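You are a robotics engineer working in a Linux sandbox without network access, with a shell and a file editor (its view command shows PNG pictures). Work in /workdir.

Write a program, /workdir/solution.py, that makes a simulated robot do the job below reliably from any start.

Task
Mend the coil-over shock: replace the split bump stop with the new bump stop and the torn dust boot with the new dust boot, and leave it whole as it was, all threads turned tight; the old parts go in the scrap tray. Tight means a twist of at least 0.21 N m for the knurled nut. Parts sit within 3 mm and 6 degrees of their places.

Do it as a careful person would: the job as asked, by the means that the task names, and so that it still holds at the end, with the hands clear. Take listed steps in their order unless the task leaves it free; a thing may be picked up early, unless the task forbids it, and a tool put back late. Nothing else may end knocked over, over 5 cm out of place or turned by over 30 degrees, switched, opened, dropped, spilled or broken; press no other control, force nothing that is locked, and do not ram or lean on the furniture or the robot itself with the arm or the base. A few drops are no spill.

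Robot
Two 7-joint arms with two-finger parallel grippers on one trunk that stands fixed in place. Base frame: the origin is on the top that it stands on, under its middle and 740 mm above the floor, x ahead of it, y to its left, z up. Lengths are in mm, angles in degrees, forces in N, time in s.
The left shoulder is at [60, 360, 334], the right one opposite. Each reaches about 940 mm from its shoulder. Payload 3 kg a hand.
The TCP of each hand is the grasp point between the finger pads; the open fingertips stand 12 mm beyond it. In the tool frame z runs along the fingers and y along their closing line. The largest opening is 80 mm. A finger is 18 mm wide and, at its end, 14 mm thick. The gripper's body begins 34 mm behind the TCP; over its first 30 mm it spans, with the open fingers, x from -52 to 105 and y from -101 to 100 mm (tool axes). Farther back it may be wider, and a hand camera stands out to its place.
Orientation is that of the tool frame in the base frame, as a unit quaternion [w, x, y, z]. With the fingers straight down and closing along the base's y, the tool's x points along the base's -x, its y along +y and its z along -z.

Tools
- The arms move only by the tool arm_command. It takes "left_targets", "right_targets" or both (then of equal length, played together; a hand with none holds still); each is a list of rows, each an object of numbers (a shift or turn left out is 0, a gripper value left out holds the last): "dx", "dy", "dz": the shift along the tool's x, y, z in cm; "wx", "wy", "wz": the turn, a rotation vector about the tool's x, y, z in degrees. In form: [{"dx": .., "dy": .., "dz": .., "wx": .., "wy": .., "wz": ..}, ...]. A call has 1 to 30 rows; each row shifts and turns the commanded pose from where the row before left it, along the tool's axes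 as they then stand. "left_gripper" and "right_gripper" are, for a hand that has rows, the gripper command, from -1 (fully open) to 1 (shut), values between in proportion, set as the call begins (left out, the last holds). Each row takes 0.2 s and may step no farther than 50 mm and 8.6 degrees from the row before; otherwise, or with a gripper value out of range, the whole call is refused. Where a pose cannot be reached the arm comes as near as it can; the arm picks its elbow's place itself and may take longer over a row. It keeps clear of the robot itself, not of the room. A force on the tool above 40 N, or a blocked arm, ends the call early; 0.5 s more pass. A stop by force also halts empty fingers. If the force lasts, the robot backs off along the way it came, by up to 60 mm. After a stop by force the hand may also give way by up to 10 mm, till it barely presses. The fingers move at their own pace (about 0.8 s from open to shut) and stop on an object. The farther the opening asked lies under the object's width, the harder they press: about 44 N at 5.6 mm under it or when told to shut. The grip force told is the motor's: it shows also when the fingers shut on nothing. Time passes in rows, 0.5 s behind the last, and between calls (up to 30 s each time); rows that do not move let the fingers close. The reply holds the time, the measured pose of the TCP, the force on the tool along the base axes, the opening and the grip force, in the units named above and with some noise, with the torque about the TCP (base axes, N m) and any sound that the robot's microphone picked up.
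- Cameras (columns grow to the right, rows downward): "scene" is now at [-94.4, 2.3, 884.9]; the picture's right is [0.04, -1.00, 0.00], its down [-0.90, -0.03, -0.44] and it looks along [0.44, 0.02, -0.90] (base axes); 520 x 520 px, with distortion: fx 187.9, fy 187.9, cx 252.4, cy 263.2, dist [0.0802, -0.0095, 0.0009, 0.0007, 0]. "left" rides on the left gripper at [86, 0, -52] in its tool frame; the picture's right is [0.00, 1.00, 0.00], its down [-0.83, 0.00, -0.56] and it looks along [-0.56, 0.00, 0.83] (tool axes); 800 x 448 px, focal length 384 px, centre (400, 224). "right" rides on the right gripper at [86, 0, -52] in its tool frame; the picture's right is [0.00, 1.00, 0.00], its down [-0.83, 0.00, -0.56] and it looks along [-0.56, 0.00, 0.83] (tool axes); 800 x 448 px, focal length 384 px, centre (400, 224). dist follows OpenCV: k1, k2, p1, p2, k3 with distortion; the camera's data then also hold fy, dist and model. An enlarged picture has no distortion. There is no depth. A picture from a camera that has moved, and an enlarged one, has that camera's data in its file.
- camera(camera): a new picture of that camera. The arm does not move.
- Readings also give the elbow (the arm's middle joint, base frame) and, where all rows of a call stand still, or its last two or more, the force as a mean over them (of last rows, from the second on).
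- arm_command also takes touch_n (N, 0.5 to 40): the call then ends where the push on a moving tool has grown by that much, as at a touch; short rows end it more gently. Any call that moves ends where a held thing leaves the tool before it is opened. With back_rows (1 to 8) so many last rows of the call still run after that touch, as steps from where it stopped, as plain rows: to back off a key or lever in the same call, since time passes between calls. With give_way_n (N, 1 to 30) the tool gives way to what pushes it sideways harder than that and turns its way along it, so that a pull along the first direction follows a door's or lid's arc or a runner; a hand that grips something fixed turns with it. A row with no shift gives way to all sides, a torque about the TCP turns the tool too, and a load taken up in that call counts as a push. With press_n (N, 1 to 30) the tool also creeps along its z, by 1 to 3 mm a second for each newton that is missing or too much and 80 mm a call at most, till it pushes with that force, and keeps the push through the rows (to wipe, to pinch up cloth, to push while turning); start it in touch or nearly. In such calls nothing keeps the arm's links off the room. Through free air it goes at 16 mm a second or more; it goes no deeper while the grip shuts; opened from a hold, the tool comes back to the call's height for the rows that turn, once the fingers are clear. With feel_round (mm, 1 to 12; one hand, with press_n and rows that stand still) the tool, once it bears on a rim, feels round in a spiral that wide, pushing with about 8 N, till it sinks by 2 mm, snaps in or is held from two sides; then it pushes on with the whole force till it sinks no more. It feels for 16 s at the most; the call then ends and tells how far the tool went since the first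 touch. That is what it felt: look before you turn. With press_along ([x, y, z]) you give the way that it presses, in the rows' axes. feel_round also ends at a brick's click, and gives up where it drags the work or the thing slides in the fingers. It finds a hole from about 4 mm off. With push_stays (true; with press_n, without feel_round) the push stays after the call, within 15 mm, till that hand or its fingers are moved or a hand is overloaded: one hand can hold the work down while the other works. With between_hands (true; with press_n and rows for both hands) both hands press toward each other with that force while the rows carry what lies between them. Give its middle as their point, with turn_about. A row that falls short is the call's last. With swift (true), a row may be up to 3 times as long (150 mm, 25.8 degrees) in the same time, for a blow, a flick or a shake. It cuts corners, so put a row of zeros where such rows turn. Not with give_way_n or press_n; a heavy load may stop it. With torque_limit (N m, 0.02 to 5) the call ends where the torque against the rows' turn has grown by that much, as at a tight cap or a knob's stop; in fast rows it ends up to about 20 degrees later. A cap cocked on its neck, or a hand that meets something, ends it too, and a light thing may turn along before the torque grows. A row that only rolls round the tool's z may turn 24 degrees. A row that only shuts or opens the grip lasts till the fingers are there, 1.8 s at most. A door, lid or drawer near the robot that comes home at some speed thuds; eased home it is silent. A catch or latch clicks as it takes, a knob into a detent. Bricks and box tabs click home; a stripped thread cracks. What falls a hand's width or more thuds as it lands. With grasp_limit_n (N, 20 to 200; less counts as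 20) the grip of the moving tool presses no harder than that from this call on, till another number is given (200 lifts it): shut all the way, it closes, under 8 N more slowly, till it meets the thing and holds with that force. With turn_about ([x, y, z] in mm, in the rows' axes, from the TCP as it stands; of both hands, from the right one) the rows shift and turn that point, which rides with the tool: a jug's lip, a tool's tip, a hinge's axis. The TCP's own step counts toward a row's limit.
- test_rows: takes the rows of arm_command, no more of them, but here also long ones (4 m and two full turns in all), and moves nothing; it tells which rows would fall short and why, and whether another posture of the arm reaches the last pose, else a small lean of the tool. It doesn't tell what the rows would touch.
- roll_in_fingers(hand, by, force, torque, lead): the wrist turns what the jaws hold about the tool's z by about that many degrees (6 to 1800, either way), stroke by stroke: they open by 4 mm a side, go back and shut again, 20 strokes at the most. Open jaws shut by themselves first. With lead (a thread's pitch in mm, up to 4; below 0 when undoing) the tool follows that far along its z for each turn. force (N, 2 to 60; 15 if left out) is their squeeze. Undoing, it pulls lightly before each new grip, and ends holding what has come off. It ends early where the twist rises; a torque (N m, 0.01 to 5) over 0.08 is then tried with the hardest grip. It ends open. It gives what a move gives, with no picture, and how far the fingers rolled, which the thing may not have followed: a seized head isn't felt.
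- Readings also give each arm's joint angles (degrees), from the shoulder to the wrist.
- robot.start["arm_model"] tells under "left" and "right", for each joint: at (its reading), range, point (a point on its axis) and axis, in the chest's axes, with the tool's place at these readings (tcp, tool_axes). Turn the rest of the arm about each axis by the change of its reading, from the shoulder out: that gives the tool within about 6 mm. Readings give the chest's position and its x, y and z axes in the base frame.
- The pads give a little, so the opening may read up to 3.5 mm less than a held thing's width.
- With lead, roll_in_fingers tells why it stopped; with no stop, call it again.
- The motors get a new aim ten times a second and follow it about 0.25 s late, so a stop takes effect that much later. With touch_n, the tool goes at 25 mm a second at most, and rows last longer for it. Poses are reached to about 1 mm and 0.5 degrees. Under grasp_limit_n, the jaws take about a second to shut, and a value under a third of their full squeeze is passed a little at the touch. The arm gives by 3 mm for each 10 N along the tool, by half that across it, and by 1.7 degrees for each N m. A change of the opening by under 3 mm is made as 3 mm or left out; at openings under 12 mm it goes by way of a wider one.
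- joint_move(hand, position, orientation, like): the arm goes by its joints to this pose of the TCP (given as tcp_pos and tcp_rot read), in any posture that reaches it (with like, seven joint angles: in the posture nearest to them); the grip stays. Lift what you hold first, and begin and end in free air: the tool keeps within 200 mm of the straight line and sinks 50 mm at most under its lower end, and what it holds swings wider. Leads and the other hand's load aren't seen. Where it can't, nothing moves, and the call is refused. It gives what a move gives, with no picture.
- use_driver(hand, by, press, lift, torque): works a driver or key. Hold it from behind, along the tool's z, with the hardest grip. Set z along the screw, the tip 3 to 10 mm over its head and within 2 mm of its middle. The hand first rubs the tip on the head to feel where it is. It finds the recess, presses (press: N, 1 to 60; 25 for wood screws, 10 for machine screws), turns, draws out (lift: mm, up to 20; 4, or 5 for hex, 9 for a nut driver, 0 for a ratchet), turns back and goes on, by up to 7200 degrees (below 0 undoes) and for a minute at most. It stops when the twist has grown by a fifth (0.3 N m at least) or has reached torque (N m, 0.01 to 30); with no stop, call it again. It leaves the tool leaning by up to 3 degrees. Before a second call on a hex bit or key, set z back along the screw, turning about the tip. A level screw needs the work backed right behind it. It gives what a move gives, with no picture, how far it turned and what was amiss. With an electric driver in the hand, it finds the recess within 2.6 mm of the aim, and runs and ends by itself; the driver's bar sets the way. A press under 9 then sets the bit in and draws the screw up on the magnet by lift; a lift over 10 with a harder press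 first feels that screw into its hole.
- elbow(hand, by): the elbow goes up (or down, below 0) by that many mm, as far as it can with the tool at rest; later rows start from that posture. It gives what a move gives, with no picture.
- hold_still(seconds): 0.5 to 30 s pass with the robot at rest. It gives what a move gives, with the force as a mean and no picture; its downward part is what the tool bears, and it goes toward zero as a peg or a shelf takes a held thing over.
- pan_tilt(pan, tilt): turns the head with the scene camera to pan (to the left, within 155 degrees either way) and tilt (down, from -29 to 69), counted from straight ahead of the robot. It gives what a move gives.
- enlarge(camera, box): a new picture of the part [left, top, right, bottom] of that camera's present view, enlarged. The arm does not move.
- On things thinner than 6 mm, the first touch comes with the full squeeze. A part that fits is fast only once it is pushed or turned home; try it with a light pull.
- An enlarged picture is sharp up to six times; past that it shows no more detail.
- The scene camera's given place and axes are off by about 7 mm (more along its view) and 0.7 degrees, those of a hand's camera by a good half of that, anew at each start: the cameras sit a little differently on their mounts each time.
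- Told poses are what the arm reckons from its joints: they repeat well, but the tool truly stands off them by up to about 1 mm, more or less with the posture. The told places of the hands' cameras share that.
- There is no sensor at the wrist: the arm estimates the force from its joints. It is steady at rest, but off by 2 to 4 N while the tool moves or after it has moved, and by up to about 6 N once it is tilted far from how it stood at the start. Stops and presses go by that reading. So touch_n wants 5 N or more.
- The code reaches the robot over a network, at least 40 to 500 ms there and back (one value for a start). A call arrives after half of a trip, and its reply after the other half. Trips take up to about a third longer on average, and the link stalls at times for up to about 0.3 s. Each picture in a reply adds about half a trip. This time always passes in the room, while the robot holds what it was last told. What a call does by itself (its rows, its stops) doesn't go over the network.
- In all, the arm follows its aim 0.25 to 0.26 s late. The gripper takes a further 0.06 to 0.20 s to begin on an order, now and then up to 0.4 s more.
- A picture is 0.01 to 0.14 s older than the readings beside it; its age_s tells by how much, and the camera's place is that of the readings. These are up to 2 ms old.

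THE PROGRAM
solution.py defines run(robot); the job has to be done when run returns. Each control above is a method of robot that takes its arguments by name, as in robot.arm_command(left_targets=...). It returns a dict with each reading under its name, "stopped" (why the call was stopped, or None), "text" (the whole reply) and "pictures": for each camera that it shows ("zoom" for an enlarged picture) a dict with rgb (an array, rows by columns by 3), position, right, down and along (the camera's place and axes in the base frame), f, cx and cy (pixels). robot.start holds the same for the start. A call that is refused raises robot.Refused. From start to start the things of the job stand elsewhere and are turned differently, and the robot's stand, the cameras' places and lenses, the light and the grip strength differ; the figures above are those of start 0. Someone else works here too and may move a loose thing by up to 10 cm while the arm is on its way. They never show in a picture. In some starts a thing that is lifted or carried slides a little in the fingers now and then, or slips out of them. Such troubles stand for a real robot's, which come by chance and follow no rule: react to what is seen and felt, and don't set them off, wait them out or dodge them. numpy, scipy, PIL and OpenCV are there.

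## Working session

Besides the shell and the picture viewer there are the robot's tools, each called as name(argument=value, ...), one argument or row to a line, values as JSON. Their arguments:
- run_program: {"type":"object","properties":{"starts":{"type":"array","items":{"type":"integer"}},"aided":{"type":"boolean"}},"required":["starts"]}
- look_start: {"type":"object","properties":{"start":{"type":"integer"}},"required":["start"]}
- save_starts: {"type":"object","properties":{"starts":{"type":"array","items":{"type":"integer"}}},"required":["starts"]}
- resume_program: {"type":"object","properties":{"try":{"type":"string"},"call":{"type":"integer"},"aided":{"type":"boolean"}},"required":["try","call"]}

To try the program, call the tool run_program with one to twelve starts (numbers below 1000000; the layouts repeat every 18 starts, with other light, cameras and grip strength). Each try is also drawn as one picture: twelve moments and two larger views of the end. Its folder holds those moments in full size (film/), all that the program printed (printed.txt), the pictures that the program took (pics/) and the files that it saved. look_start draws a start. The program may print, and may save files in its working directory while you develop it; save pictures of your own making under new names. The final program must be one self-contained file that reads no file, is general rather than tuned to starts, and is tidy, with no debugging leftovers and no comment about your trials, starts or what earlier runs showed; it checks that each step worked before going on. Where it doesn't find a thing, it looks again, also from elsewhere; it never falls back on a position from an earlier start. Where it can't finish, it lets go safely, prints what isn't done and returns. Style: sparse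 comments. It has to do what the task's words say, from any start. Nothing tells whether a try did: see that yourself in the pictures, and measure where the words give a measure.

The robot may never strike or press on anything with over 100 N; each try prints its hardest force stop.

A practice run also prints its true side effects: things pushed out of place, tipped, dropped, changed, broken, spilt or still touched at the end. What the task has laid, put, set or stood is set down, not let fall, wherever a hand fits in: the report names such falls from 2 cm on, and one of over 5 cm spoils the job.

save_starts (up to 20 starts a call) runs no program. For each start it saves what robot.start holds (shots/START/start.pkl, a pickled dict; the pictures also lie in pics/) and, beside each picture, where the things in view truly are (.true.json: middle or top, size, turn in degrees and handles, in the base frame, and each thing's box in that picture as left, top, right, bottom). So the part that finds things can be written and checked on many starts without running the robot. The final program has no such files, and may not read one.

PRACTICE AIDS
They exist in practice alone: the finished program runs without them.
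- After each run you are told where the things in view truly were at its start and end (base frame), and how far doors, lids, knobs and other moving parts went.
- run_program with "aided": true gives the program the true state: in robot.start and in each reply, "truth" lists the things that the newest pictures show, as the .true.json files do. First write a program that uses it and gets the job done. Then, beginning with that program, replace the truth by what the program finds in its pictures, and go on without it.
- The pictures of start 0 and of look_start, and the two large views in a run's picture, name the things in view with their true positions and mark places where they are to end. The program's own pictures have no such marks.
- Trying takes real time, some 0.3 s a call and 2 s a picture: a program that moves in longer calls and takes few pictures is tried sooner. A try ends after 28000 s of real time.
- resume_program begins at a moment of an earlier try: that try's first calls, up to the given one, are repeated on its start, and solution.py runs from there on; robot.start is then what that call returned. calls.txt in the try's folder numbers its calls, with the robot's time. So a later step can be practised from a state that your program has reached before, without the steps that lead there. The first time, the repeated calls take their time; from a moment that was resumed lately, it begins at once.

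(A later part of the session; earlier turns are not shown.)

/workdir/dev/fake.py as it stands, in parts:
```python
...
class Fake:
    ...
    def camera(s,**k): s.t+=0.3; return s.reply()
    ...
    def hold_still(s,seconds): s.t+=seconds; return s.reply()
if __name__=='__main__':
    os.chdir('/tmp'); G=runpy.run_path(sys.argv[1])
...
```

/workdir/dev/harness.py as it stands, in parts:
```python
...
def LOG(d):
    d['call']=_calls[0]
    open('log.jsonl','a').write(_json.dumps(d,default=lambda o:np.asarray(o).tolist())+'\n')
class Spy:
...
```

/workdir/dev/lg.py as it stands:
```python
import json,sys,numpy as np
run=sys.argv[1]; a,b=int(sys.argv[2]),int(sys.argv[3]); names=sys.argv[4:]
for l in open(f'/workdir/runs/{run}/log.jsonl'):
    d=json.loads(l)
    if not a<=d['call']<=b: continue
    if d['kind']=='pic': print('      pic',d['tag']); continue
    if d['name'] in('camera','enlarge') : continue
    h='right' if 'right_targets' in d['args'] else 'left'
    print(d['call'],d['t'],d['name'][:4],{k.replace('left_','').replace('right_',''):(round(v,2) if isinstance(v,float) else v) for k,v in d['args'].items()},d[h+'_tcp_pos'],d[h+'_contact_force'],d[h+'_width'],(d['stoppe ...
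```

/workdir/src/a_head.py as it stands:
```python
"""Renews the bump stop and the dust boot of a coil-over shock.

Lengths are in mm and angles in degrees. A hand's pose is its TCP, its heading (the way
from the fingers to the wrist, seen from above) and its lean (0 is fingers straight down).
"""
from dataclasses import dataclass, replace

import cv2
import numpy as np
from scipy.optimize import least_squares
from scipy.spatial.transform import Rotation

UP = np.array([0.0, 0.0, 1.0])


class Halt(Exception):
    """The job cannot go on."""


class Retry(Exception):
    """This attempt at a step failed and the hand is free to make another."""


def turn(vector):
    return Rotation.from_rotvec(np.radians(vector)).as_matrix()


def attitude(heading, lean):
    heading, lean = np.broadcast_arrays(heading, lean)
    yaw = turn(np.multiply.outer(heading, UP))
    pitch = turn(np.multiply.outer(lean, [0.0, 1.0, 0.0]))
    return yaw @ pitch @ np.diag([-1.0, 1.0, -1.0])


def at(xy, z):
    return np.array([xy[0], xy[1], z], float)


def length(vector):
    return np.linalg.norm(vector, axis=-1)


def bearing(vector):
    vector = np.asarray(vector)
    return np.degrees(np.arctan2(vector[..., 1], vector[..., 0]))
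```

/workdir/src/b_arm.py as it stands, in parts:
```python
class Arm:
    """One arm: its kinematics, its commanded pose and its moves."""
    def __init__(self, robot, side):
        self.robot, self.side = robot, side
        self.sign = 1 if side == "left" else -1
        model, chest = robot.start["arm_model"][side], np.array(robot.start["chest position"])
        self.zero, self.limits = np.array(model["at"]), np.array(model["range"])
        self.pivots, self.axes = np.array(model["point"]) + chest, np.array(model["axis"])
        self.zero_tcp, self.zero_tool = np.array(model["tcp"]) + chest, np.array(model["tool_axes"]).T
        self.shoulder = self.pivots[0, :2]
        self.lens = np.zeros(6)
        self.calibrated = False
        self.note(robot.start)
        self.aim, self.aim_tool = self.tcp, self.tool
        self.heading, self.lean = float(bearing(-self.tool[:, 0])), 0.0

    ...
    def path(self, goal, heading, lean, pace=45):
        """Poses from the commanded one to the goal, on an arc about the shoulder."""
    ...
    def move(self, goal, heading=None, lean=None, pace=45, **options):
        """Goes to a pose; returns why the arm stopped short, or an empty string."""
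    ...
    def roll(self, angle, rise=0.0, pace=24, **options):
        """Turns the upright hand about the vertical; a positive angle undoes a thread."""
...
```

View /tmp/m.png

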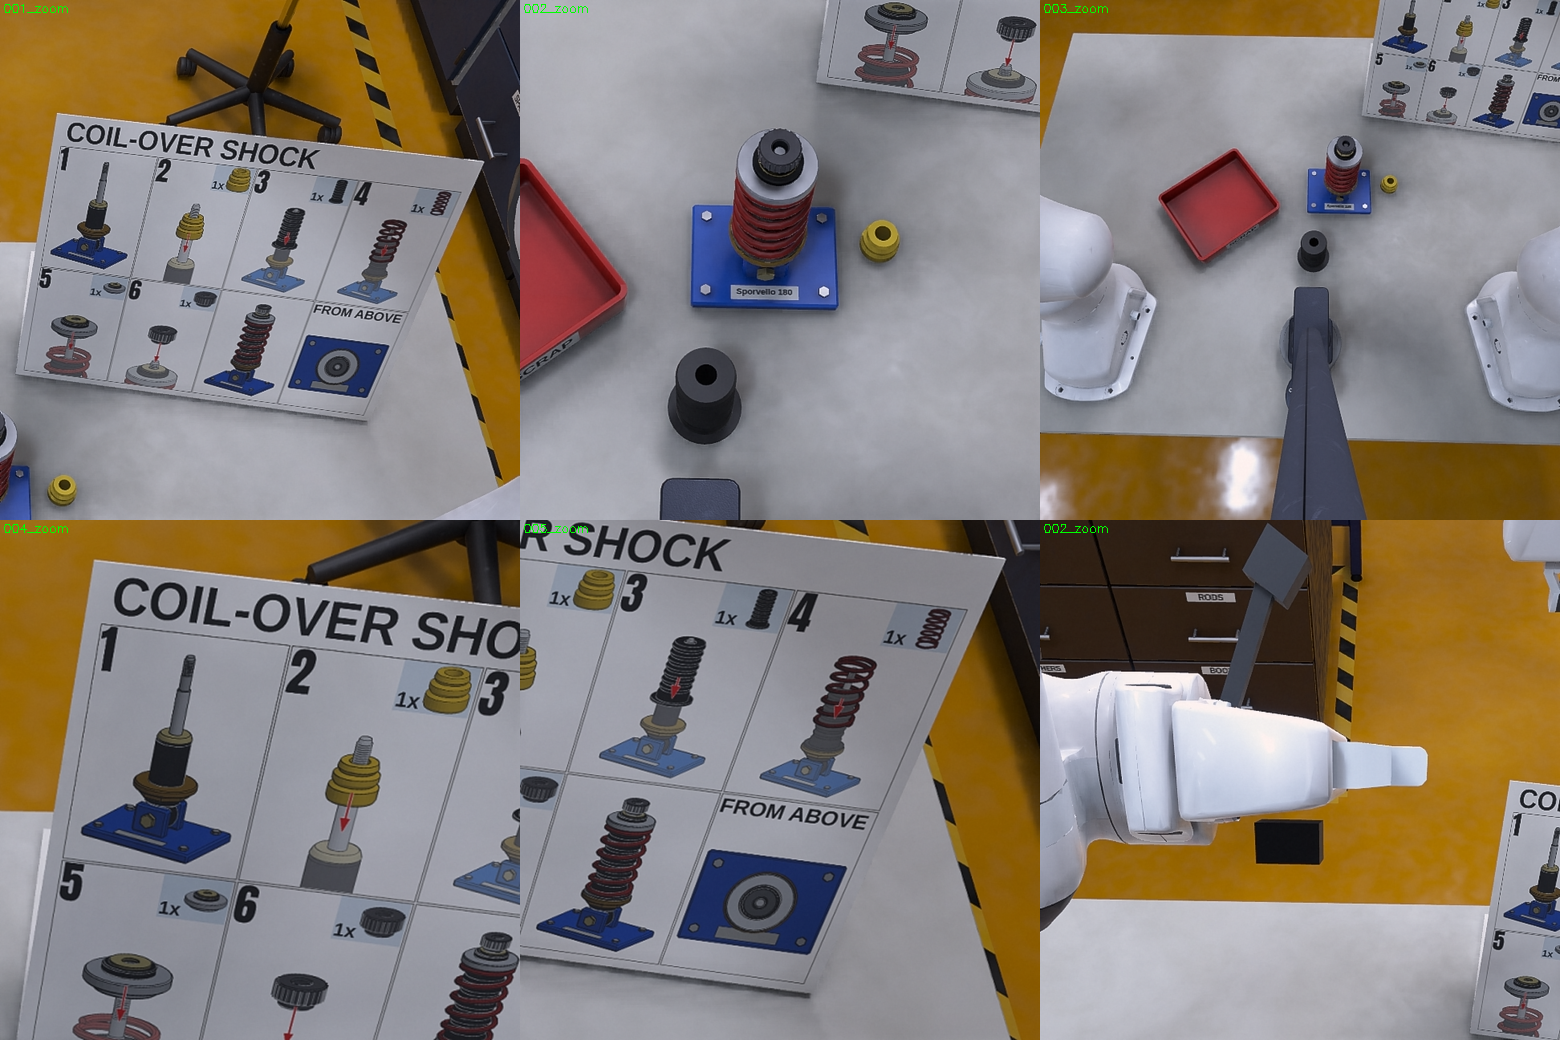

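```bash
cd /workdir; ls runs/023_start1/pics | grep png | tr '\n' ' '; echo; ls runs/023_start4/pics | grep png | tr '\n' ' '; du -sh runs/023_start4; df -h /workdir | tail -1
```

```text
000_left.png 000_right.png 000_scene.png 006_zoom.png 009_left.png 011_left.png 014_left.png 016_left.png 019_left.png 025_left.png 035_left.png 046_left.png 056_left.png 066_left.png 076_left.png 086_left.png 096_left.png 102_left.png 104_left.png 109_left.png 111_left.png 115_left.png 121_left.png 126_left.png 128_left.png 132_left.png 135_left.png 139_left.png 145_left.png 149_left.png 152_left.png 156_left.png 158_left.png 163_left.png 168_left.png 173_left.png 177_left.png 180_zoom.png 
000_left.png 000_right.png 000_scene.png 006_zoom.png 009_left.png 011_left.png 014_left.png 016_left.png 019_left.png 025_left.png 035_left.png 046_left.png 056_left.png 066_left.png 076_left.png 086_left.png 096_left.png 102_left.png 104_left.png 109_left.png 111_left.png 116_left.png 121_left.png 126_left.png 128_left.png 133_left.png 135_left.png 139_left.png 145_left.png 149_left.png 152_left.png 156_left.png 158_left.png 163_left.png 169_left.png 173_left.png 176_left.png 177_left.png 181_left.png 183_left.png 188_left.png 193_left.png 197_left.png 200_left.png 201_left.png 205_left.png 207_left.png 211_left.png 215_zoom.png 218_right.png 223_right.png 225_right.png 227_right.png 230_right.png 233_right.png 235_right.png 239_right.png 241_right.png 245_right.png 247_right.png 250_right.png 252_right.png 256_right.png 261_left.png 263_left.png 269_left.png 271_left.png 274_left.png 276_left.png 279_left.png 283_left.png 286_left.png 288_left.png 292_left.png 294_left.png 298_left.png 300_left.png 303_left.png 306_left.png 309_left.png 311_left.png 316_left.png 318_left.png 321_left.png 323_left.png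 326_left.png 329_left.png 332_left.png 335_left.png 339_left.png 341_left.png 344_left.png 346_left.png 354_left.png 361_left.png 369_left.png 376_left.png 383_left.png 391_left.png 398_left.png 421_left.png 424_zoom.png 52M	runs/023_start4
/dev/vda        252G  1.7G   80G   3% /
```

```bash
cd /workdir; cat > dev/ds.py <<'E'
import json,glob,sys,os,numpy as np,cv2
def load(f):
    d={k:(np.array(v) if isinstance(v,list) else v) for k,v in json.load(open(f[:-4]+'.json')).items()}
    d['rgb']=cv2.imread(f)[:,:,::-1].copy(); d['file']=f; return d
def entries(run):
    run=run if run.startswith('/') else '/workdir/runs/'+run
    E=[d for d in map(json.loads,open(run+'/log.jsonl')) if d['kind']=='pic']
    F=sorted(f for f in glob.glob(run+'/pics/*.png') if not os.path.basename(f).startswith('000'))
    F=sorted(F,key=lambda f:int(os.path.basename(f).split('_')[0]))[-len(E):] if len(F)>len(E) else F
    for e,f in zip(E,F): e['file']=f; e['T']={t['name']:t for t in e.get('truth') or []}
    return E
if __name__=='__main__':
    # ds.py cols scale tagpattern runs...
    import re
    cols,sc,pat=int(sys.argv[1]),float(sys.argv[2]),sys.argv[3]
    S=[e for r in sys.argv[4:] for e in entries(r) if re.search(pat,e['tag'])]
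    ims=[cv2.resize(cv2.imread(e['file']),None,fx=sc,fy=sc,interpolation=cv2.INTER_AREA if sc<1 else cv2.INTER_CUBIC) for e in S]
    H=max(i.shape[0] for i in ims);W=max(i.shape[1] for i in ims)
    M=np.zeros((-(-len(ims)//cols)*H,cols*W,3),np.uint8)
    for k,(i,e) in enumerate(zip(ims,S)):
        r,c=divmod(k,cols); M[r*H:r*H+i.shape[0],c*W:c*W+i.shape[1]]=i
        cv2.putText(M,e['file'].split('/')[-3][-7:]+' '+str(e['call'])+' '+e['tag'],(c*W+3,r*H+12),0,0.4,(0,255,0),1)
    cv2.imwrite('/tmp/m.png',M); print(len(S))
E
python3 dev/ds.py 4 0.5 'coil' 023_start1 023_start4
```

```text
20
```

View /tmp/m.png

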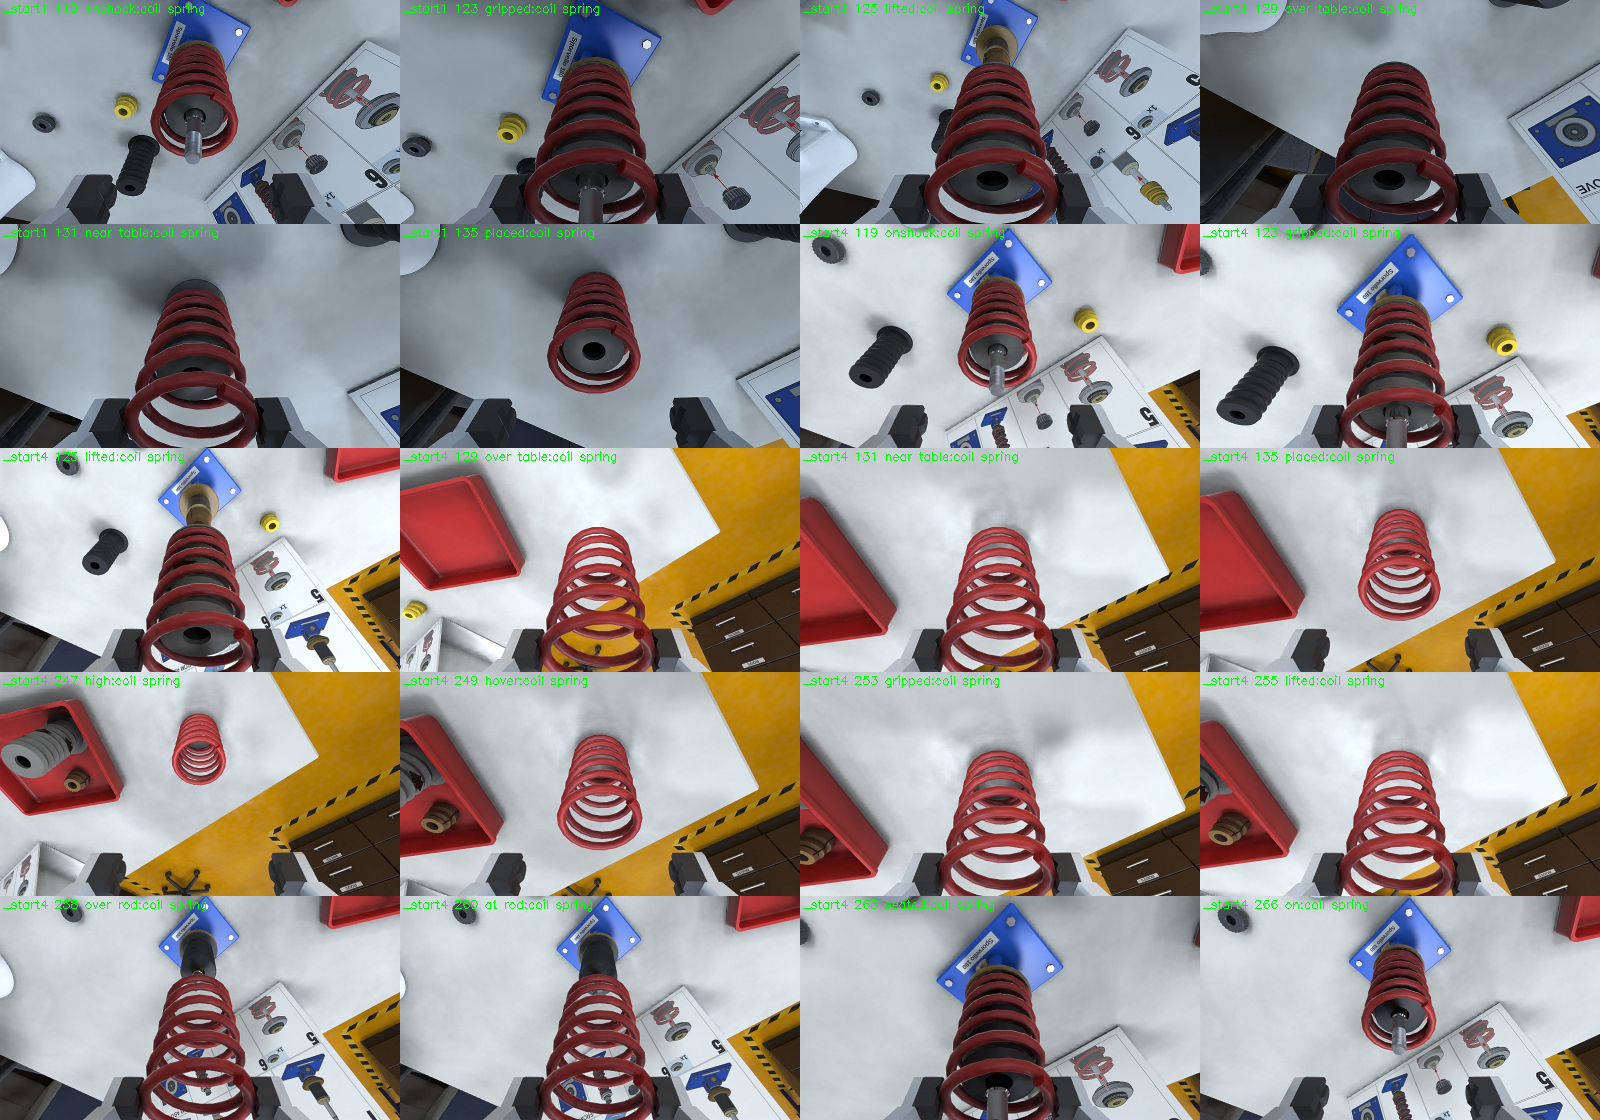

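```bash
cd /workdir; sed -n 120,124p runs/023_start1/calls.txt; python3 dev/lg.py 023_start1 126 134 coil torn | cut -c1-220; cat > dev/e1.py <<'E'
def run(robot):
    robot.start['arm_model']=MODEL
    robot=Spy(robot); arm=Arm(robot,'left'); 
    def rep(tag):
        r=robot.hold_still(seconds=0.5); T={t['name']:t for t in r['truth']}
        print(tag,arm.tcp,arm.force,[(T[n]['centre'],T[n]['tilt'],T[n]['yaw']) for n in('coil spring','torn dust boot') if n in T])
    robot.camera(camera='left')
    P=np.array([330,50,162.]); rep('start')
    arm.move(P+[0,0,7],touch_n=12); rep('slow 7')
    for d in([1.5,0],[-1.5,0],[0,1.5],[0,-1.5],[0,0]):
        arm.move(P+[*d,7]); rep(f'side {d}')
    arm.move(P+[0,0,-1],touch_n=8); rep('down')
    arm.move(P+[0,0,7],touch_n=12); rep('slow 7')
    arm.roll(20); rep('roll'); arm.roll(-20); rep('roll')
    arm.move(P+[0,0,7],lean=2); rep('lean'); arm.move(P+[0,0,7],lean=-2); rep('lean'); arm.move(P+[0,0,7],lean=0); rep('lean')
    arm.move(P+[0,0,-1],touch_n=8); rep('down')
    arm.move(P+[0,0,10]); rep('quick 10')
    arm.move(P+[0,0,-1],touch_n=8); rep('down')
    arm.move(P+[0,0,20]); rep('quick 20')
    arm.move(P+[0,0,-1],touch_n=8); rep('down')
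    arm.move(P+[0,0,40]); rep('quick 40')
E
cat > dev/mk_e.sh <<'E'
cd /workdir
python3 - <<'P' > /tmp/model.py
import pickle
st=pickle.load(open('/workdir/shots/0/start.pkl','rb'))
print('MODEL=',repr(st['arm_model']))
P
cat src/a_head.py src/b_arm.py src/c_plan.py src/d_parts.py dev/harness.py /tmp/model.py dev/e1.py > solution.py
E
sh dev/mk_e.sh
```

```text
120 184.2 s arm_command
121 185.7 s arm_command
122 187.4 s arm_command
123 187.6 s camera
124 193.9 s arm_command
126 195.2 arm_ {'targets': 1} [330.4, 50.5, 308.3] [-1.4, -0.9, -4.4] 58.1  [([330.0, 50.0, 260.0], 0), ([330.0, 50.0, 252.0], 0)]
127 198.0 arm_ {'targets': 10} [269.7, -300.5, 308.4] [1.3, -1.2, -2.2] 58.1  [([270.0, -301.0, 261.0], 0), ([269.0, -301.0, 252.0], 1)]
128 199.1 arm_ {'targets': 2} [270.4, -300.4, 228.0] [1.4, -2.0, -3.7] 58.1  [([270.0, -301.0, 180.0], 0), ([270.0, -301.0, 171.0], 1)]
      pic over table:coil spring
130 200.7 arm_ {'targets': 3} [269.9, -300.8, 119.4] [0.6, -1.7, -1.1] 58.1  [([270.0, -301.0, 71.0], 0), ([270.0, -301.0, 44.0], 0)]
      pic near table:coil spring
132 203.0 arm_ {'targets': 1, 'touch_n': 6} [270.3, -300.7, 99.8] [0.6, -2.0, -3.0] 58.1 stopped in row 1 (left hand): the force on the tool changed by as much [([270.0, -301.0, 52.0], 0), ([270.0, -301.0, 43.0], 0)]
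133 204.1 arm_ {'targets': 1, 'gripper': -0.9} [270.3, -300.8, 100.0] [0.4, -1.9, -0.1] 76.1  [([270.0, -301.0, 52.0], 0), ([270.0, -301.0, 44.0], 0)]
134 205.0 arm_ {'targets': 1} [269.4, -299.9, 142.5] [1.6, -1.3, -1.4] 76.1  [([270.0, -301.0, 52.0], 0), ([270.0, -301.0, 44.0], 0)]
```

resume_program(
  try="023_start1",
  call=122,
  aided=true,
)

```text
start 1: the program ran to its end; ended at 231 s after 40 calls; force stops 0; side effects: w strut spring is still touched; picture: runs/024_start1/film.png
truly, at the start (base frame, mm): new bump stop middle [264.0, -68.0, 13.0], turned 19.0 degrees; new dust boot middle [314.0, -150.0, 44.0], turned -133.0 degrees; coil spring middle [330.0, 50.0, 114.0], turned -90.0 degrees; spring top cap middle [330.0, 50.0, 169.0], turned -90.0 degrees; knurled nut middle [330.0, 50.0, 188.0], turned -90.0 degrees; torn dust boot middle [330.0, 50.0, 106.0], turned -90.0 degrees; w scrap top [348.0, 247.0, 4.0], turned -110.0 degrees; leaflet middle [599.0, -57.0, 133.0], turned -94.0 degrees
truly, at the end (base frame, mm): new bump stop middle [264.0, -68.0, 13.0], turned 19.0 degrees; new dust boot middle [314.0, -150.0, 44.0], turned -133.0 degrees; coil spring middle [330.0, 51.0, 154.0], turned -90.0 degrees; knurled nut middle [150.0, -161.0, 8.0], turned -50.0 degrees; torn dust boot middle [329.0, 50.0, 106.0], turned -90.0 degrees; w scrap top [348.0, 247.0, 4.0], turned -110.0 degrees; scrap tray middle [348.0, 247.0, 18.0], turned -110.0 degrees; leaflet middle [599.0, -57.0, 133.0], turned -94.0 degrees
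start [329.9  50.2 161.8] [ 1.8 -1.5  1.1] [([330.0, 50.0, 114.0], 0, -90.0), ([330.0, 50.0, 105.0], 0, -90.0)]
slow 7 [330.   49.5 169.3] [ 2.6 -2.3 -3.3] [([330.0, 49.0, 121.0], 0, -90.0), ([330.0, 49.0, 113.0], 0, -90.0)]
side [1.5, 0] [331.4  50.  169.4] [-0.8 -3.1 -2.7] [([331.0, 50.0, 121.0], 0, -90.0), ([331.0, 50.0, 113.0], 0, -90.0)]
side [-1.5, 0] [328.3  49.7 168.8] [ 2.  -2.8 -2.1] [([328.0, 50.0, 121.0], 0, -90.0), ([329.0, 50.0, 106.0], 0, -90.0)]
side [0, 1.5] [330.3  51.1 169.2] [ 2.  -2.7 -2. ] [([330.0, 51.0, 121.0], 0, -90.0), ([329.0, 50.0, 106.0], 0, -90.0)]
side [0, -1.5] [330.5  48.9 168.7] [ 1.2 -2.  -1.8] [([330.0, 49.0, 121.0], 0, -90.0), ([329.0, 50.0, 106.0], 0, -90.0)]
side [0, 0] [329.8  50.1 169.2] [ 0.6 -2.6 -2.7] [([330.0, 50.0, 121.0], 1, -90.0), ([329.0, 50.0, 106.0], 0, -90.0)]
down [329.6  50.  161.7] [-0.1 -3.4  0.6] [([329.0, 50.0, 114.0], 0, -90.0), ([329.0, 50.0, 105.0], 0, -90.0)]
slow 7 [330.5  49.5 168.9] [ 1.1 -2.4 -4.3] [([330.0, 50.0, 121.0], 0, -90.0), ([331.0, 50.0, 106.0], 0, -90.0)]
roll [330.2  49.6 168.3] [ 0.8 -0.7 -1.1] [([330.0, 50.0, 121.0], 0, -70.0), ([331.0, 50.0, 106.0], 0, -90.0)]
roll [330.1  49.5 169. ] [ 1.7 -1.6 -4.8] [([330.0, 50.0, 121.0], 0, -90.0), ([331.0, 50.0, 106.0], 0, -90.0)]
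lean [329.9  50.7 168.6] [ 2.2 -1.  -4.6] [([329.0, 52.0, 121.0], 2, -90.0), ([330.0, 51.0, 106.0], 0, -90.0)]
lean [330.1  50.4 168.9] [ 3.  -2.  -3.7] [([330.0, 49.0, 121.0], 2, -90.0), ([330.0, 49.0, 106.0], 0, -90.0)]
lean [330.2  50.4 169.5] [ 2.2 -1.2 -2.8] [([330.0, 50.0, 122.0], 0, -90.0), ([330.0, 49.0, 106.0], 0, -90.0)]
down [330.3  49.3 161.5] [ 0.9 -0.4  0.8] [([330.0, 50.0, 114.0], 0, -90.0), ([330.0, 49.0, 105.0], 0, -90.0)]
quick 10 [329.8  49.9 171. ] [ 2.  -1.7 -5.4] [([329.0, 50.0, 124.0], 1, -90.0), ([330.0, 49.0, 106.0], 0, -90.0)]
   [33] stop: stopped in row 1 (left hand): the force on the tool changed by as much as was asked; the c
down [329.6  49.9 161.9] [ 2.5 -1.1 -4.5] [([329.0, 50.0, 115.0], 1, -90.0), ([330.0, 49.0, 106.0], 0, -90.0)]
quick 20 [329.6  49.9 182.3] [ 2.5 -0.1 -4.9] [([329.0, 50.0, 134.0], 1, -90.0), ([330.0, 50.0, 106.0], 0, -90.0)]
down [329.7  50.1 161.7] [ 1.5 -1.1 -0.9] [([329.0, 50.0, 114.0], 1, -90.0), ([330.0, 50.0, 105.0], 0, -90.0)]
quick 40 [330.   50.8 201.4] [ 2.5 -0.9 -3.9] [([330.0, 51.0, 154.0], 0, -90.0), ([329.0, 50.0, 106.0], 0, -90.0)]
```

```bash
cd /workdir
python3 dev/ds.py 3 1 'overview' 023_start1 023_start2 023_start4; cp /tmp/m.png /tmp/m2.png; python3 dev/ds.py 5 0.4 'calib' 023_start1 023_start2 023_start3 023_start4
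```

```text
7
25
```

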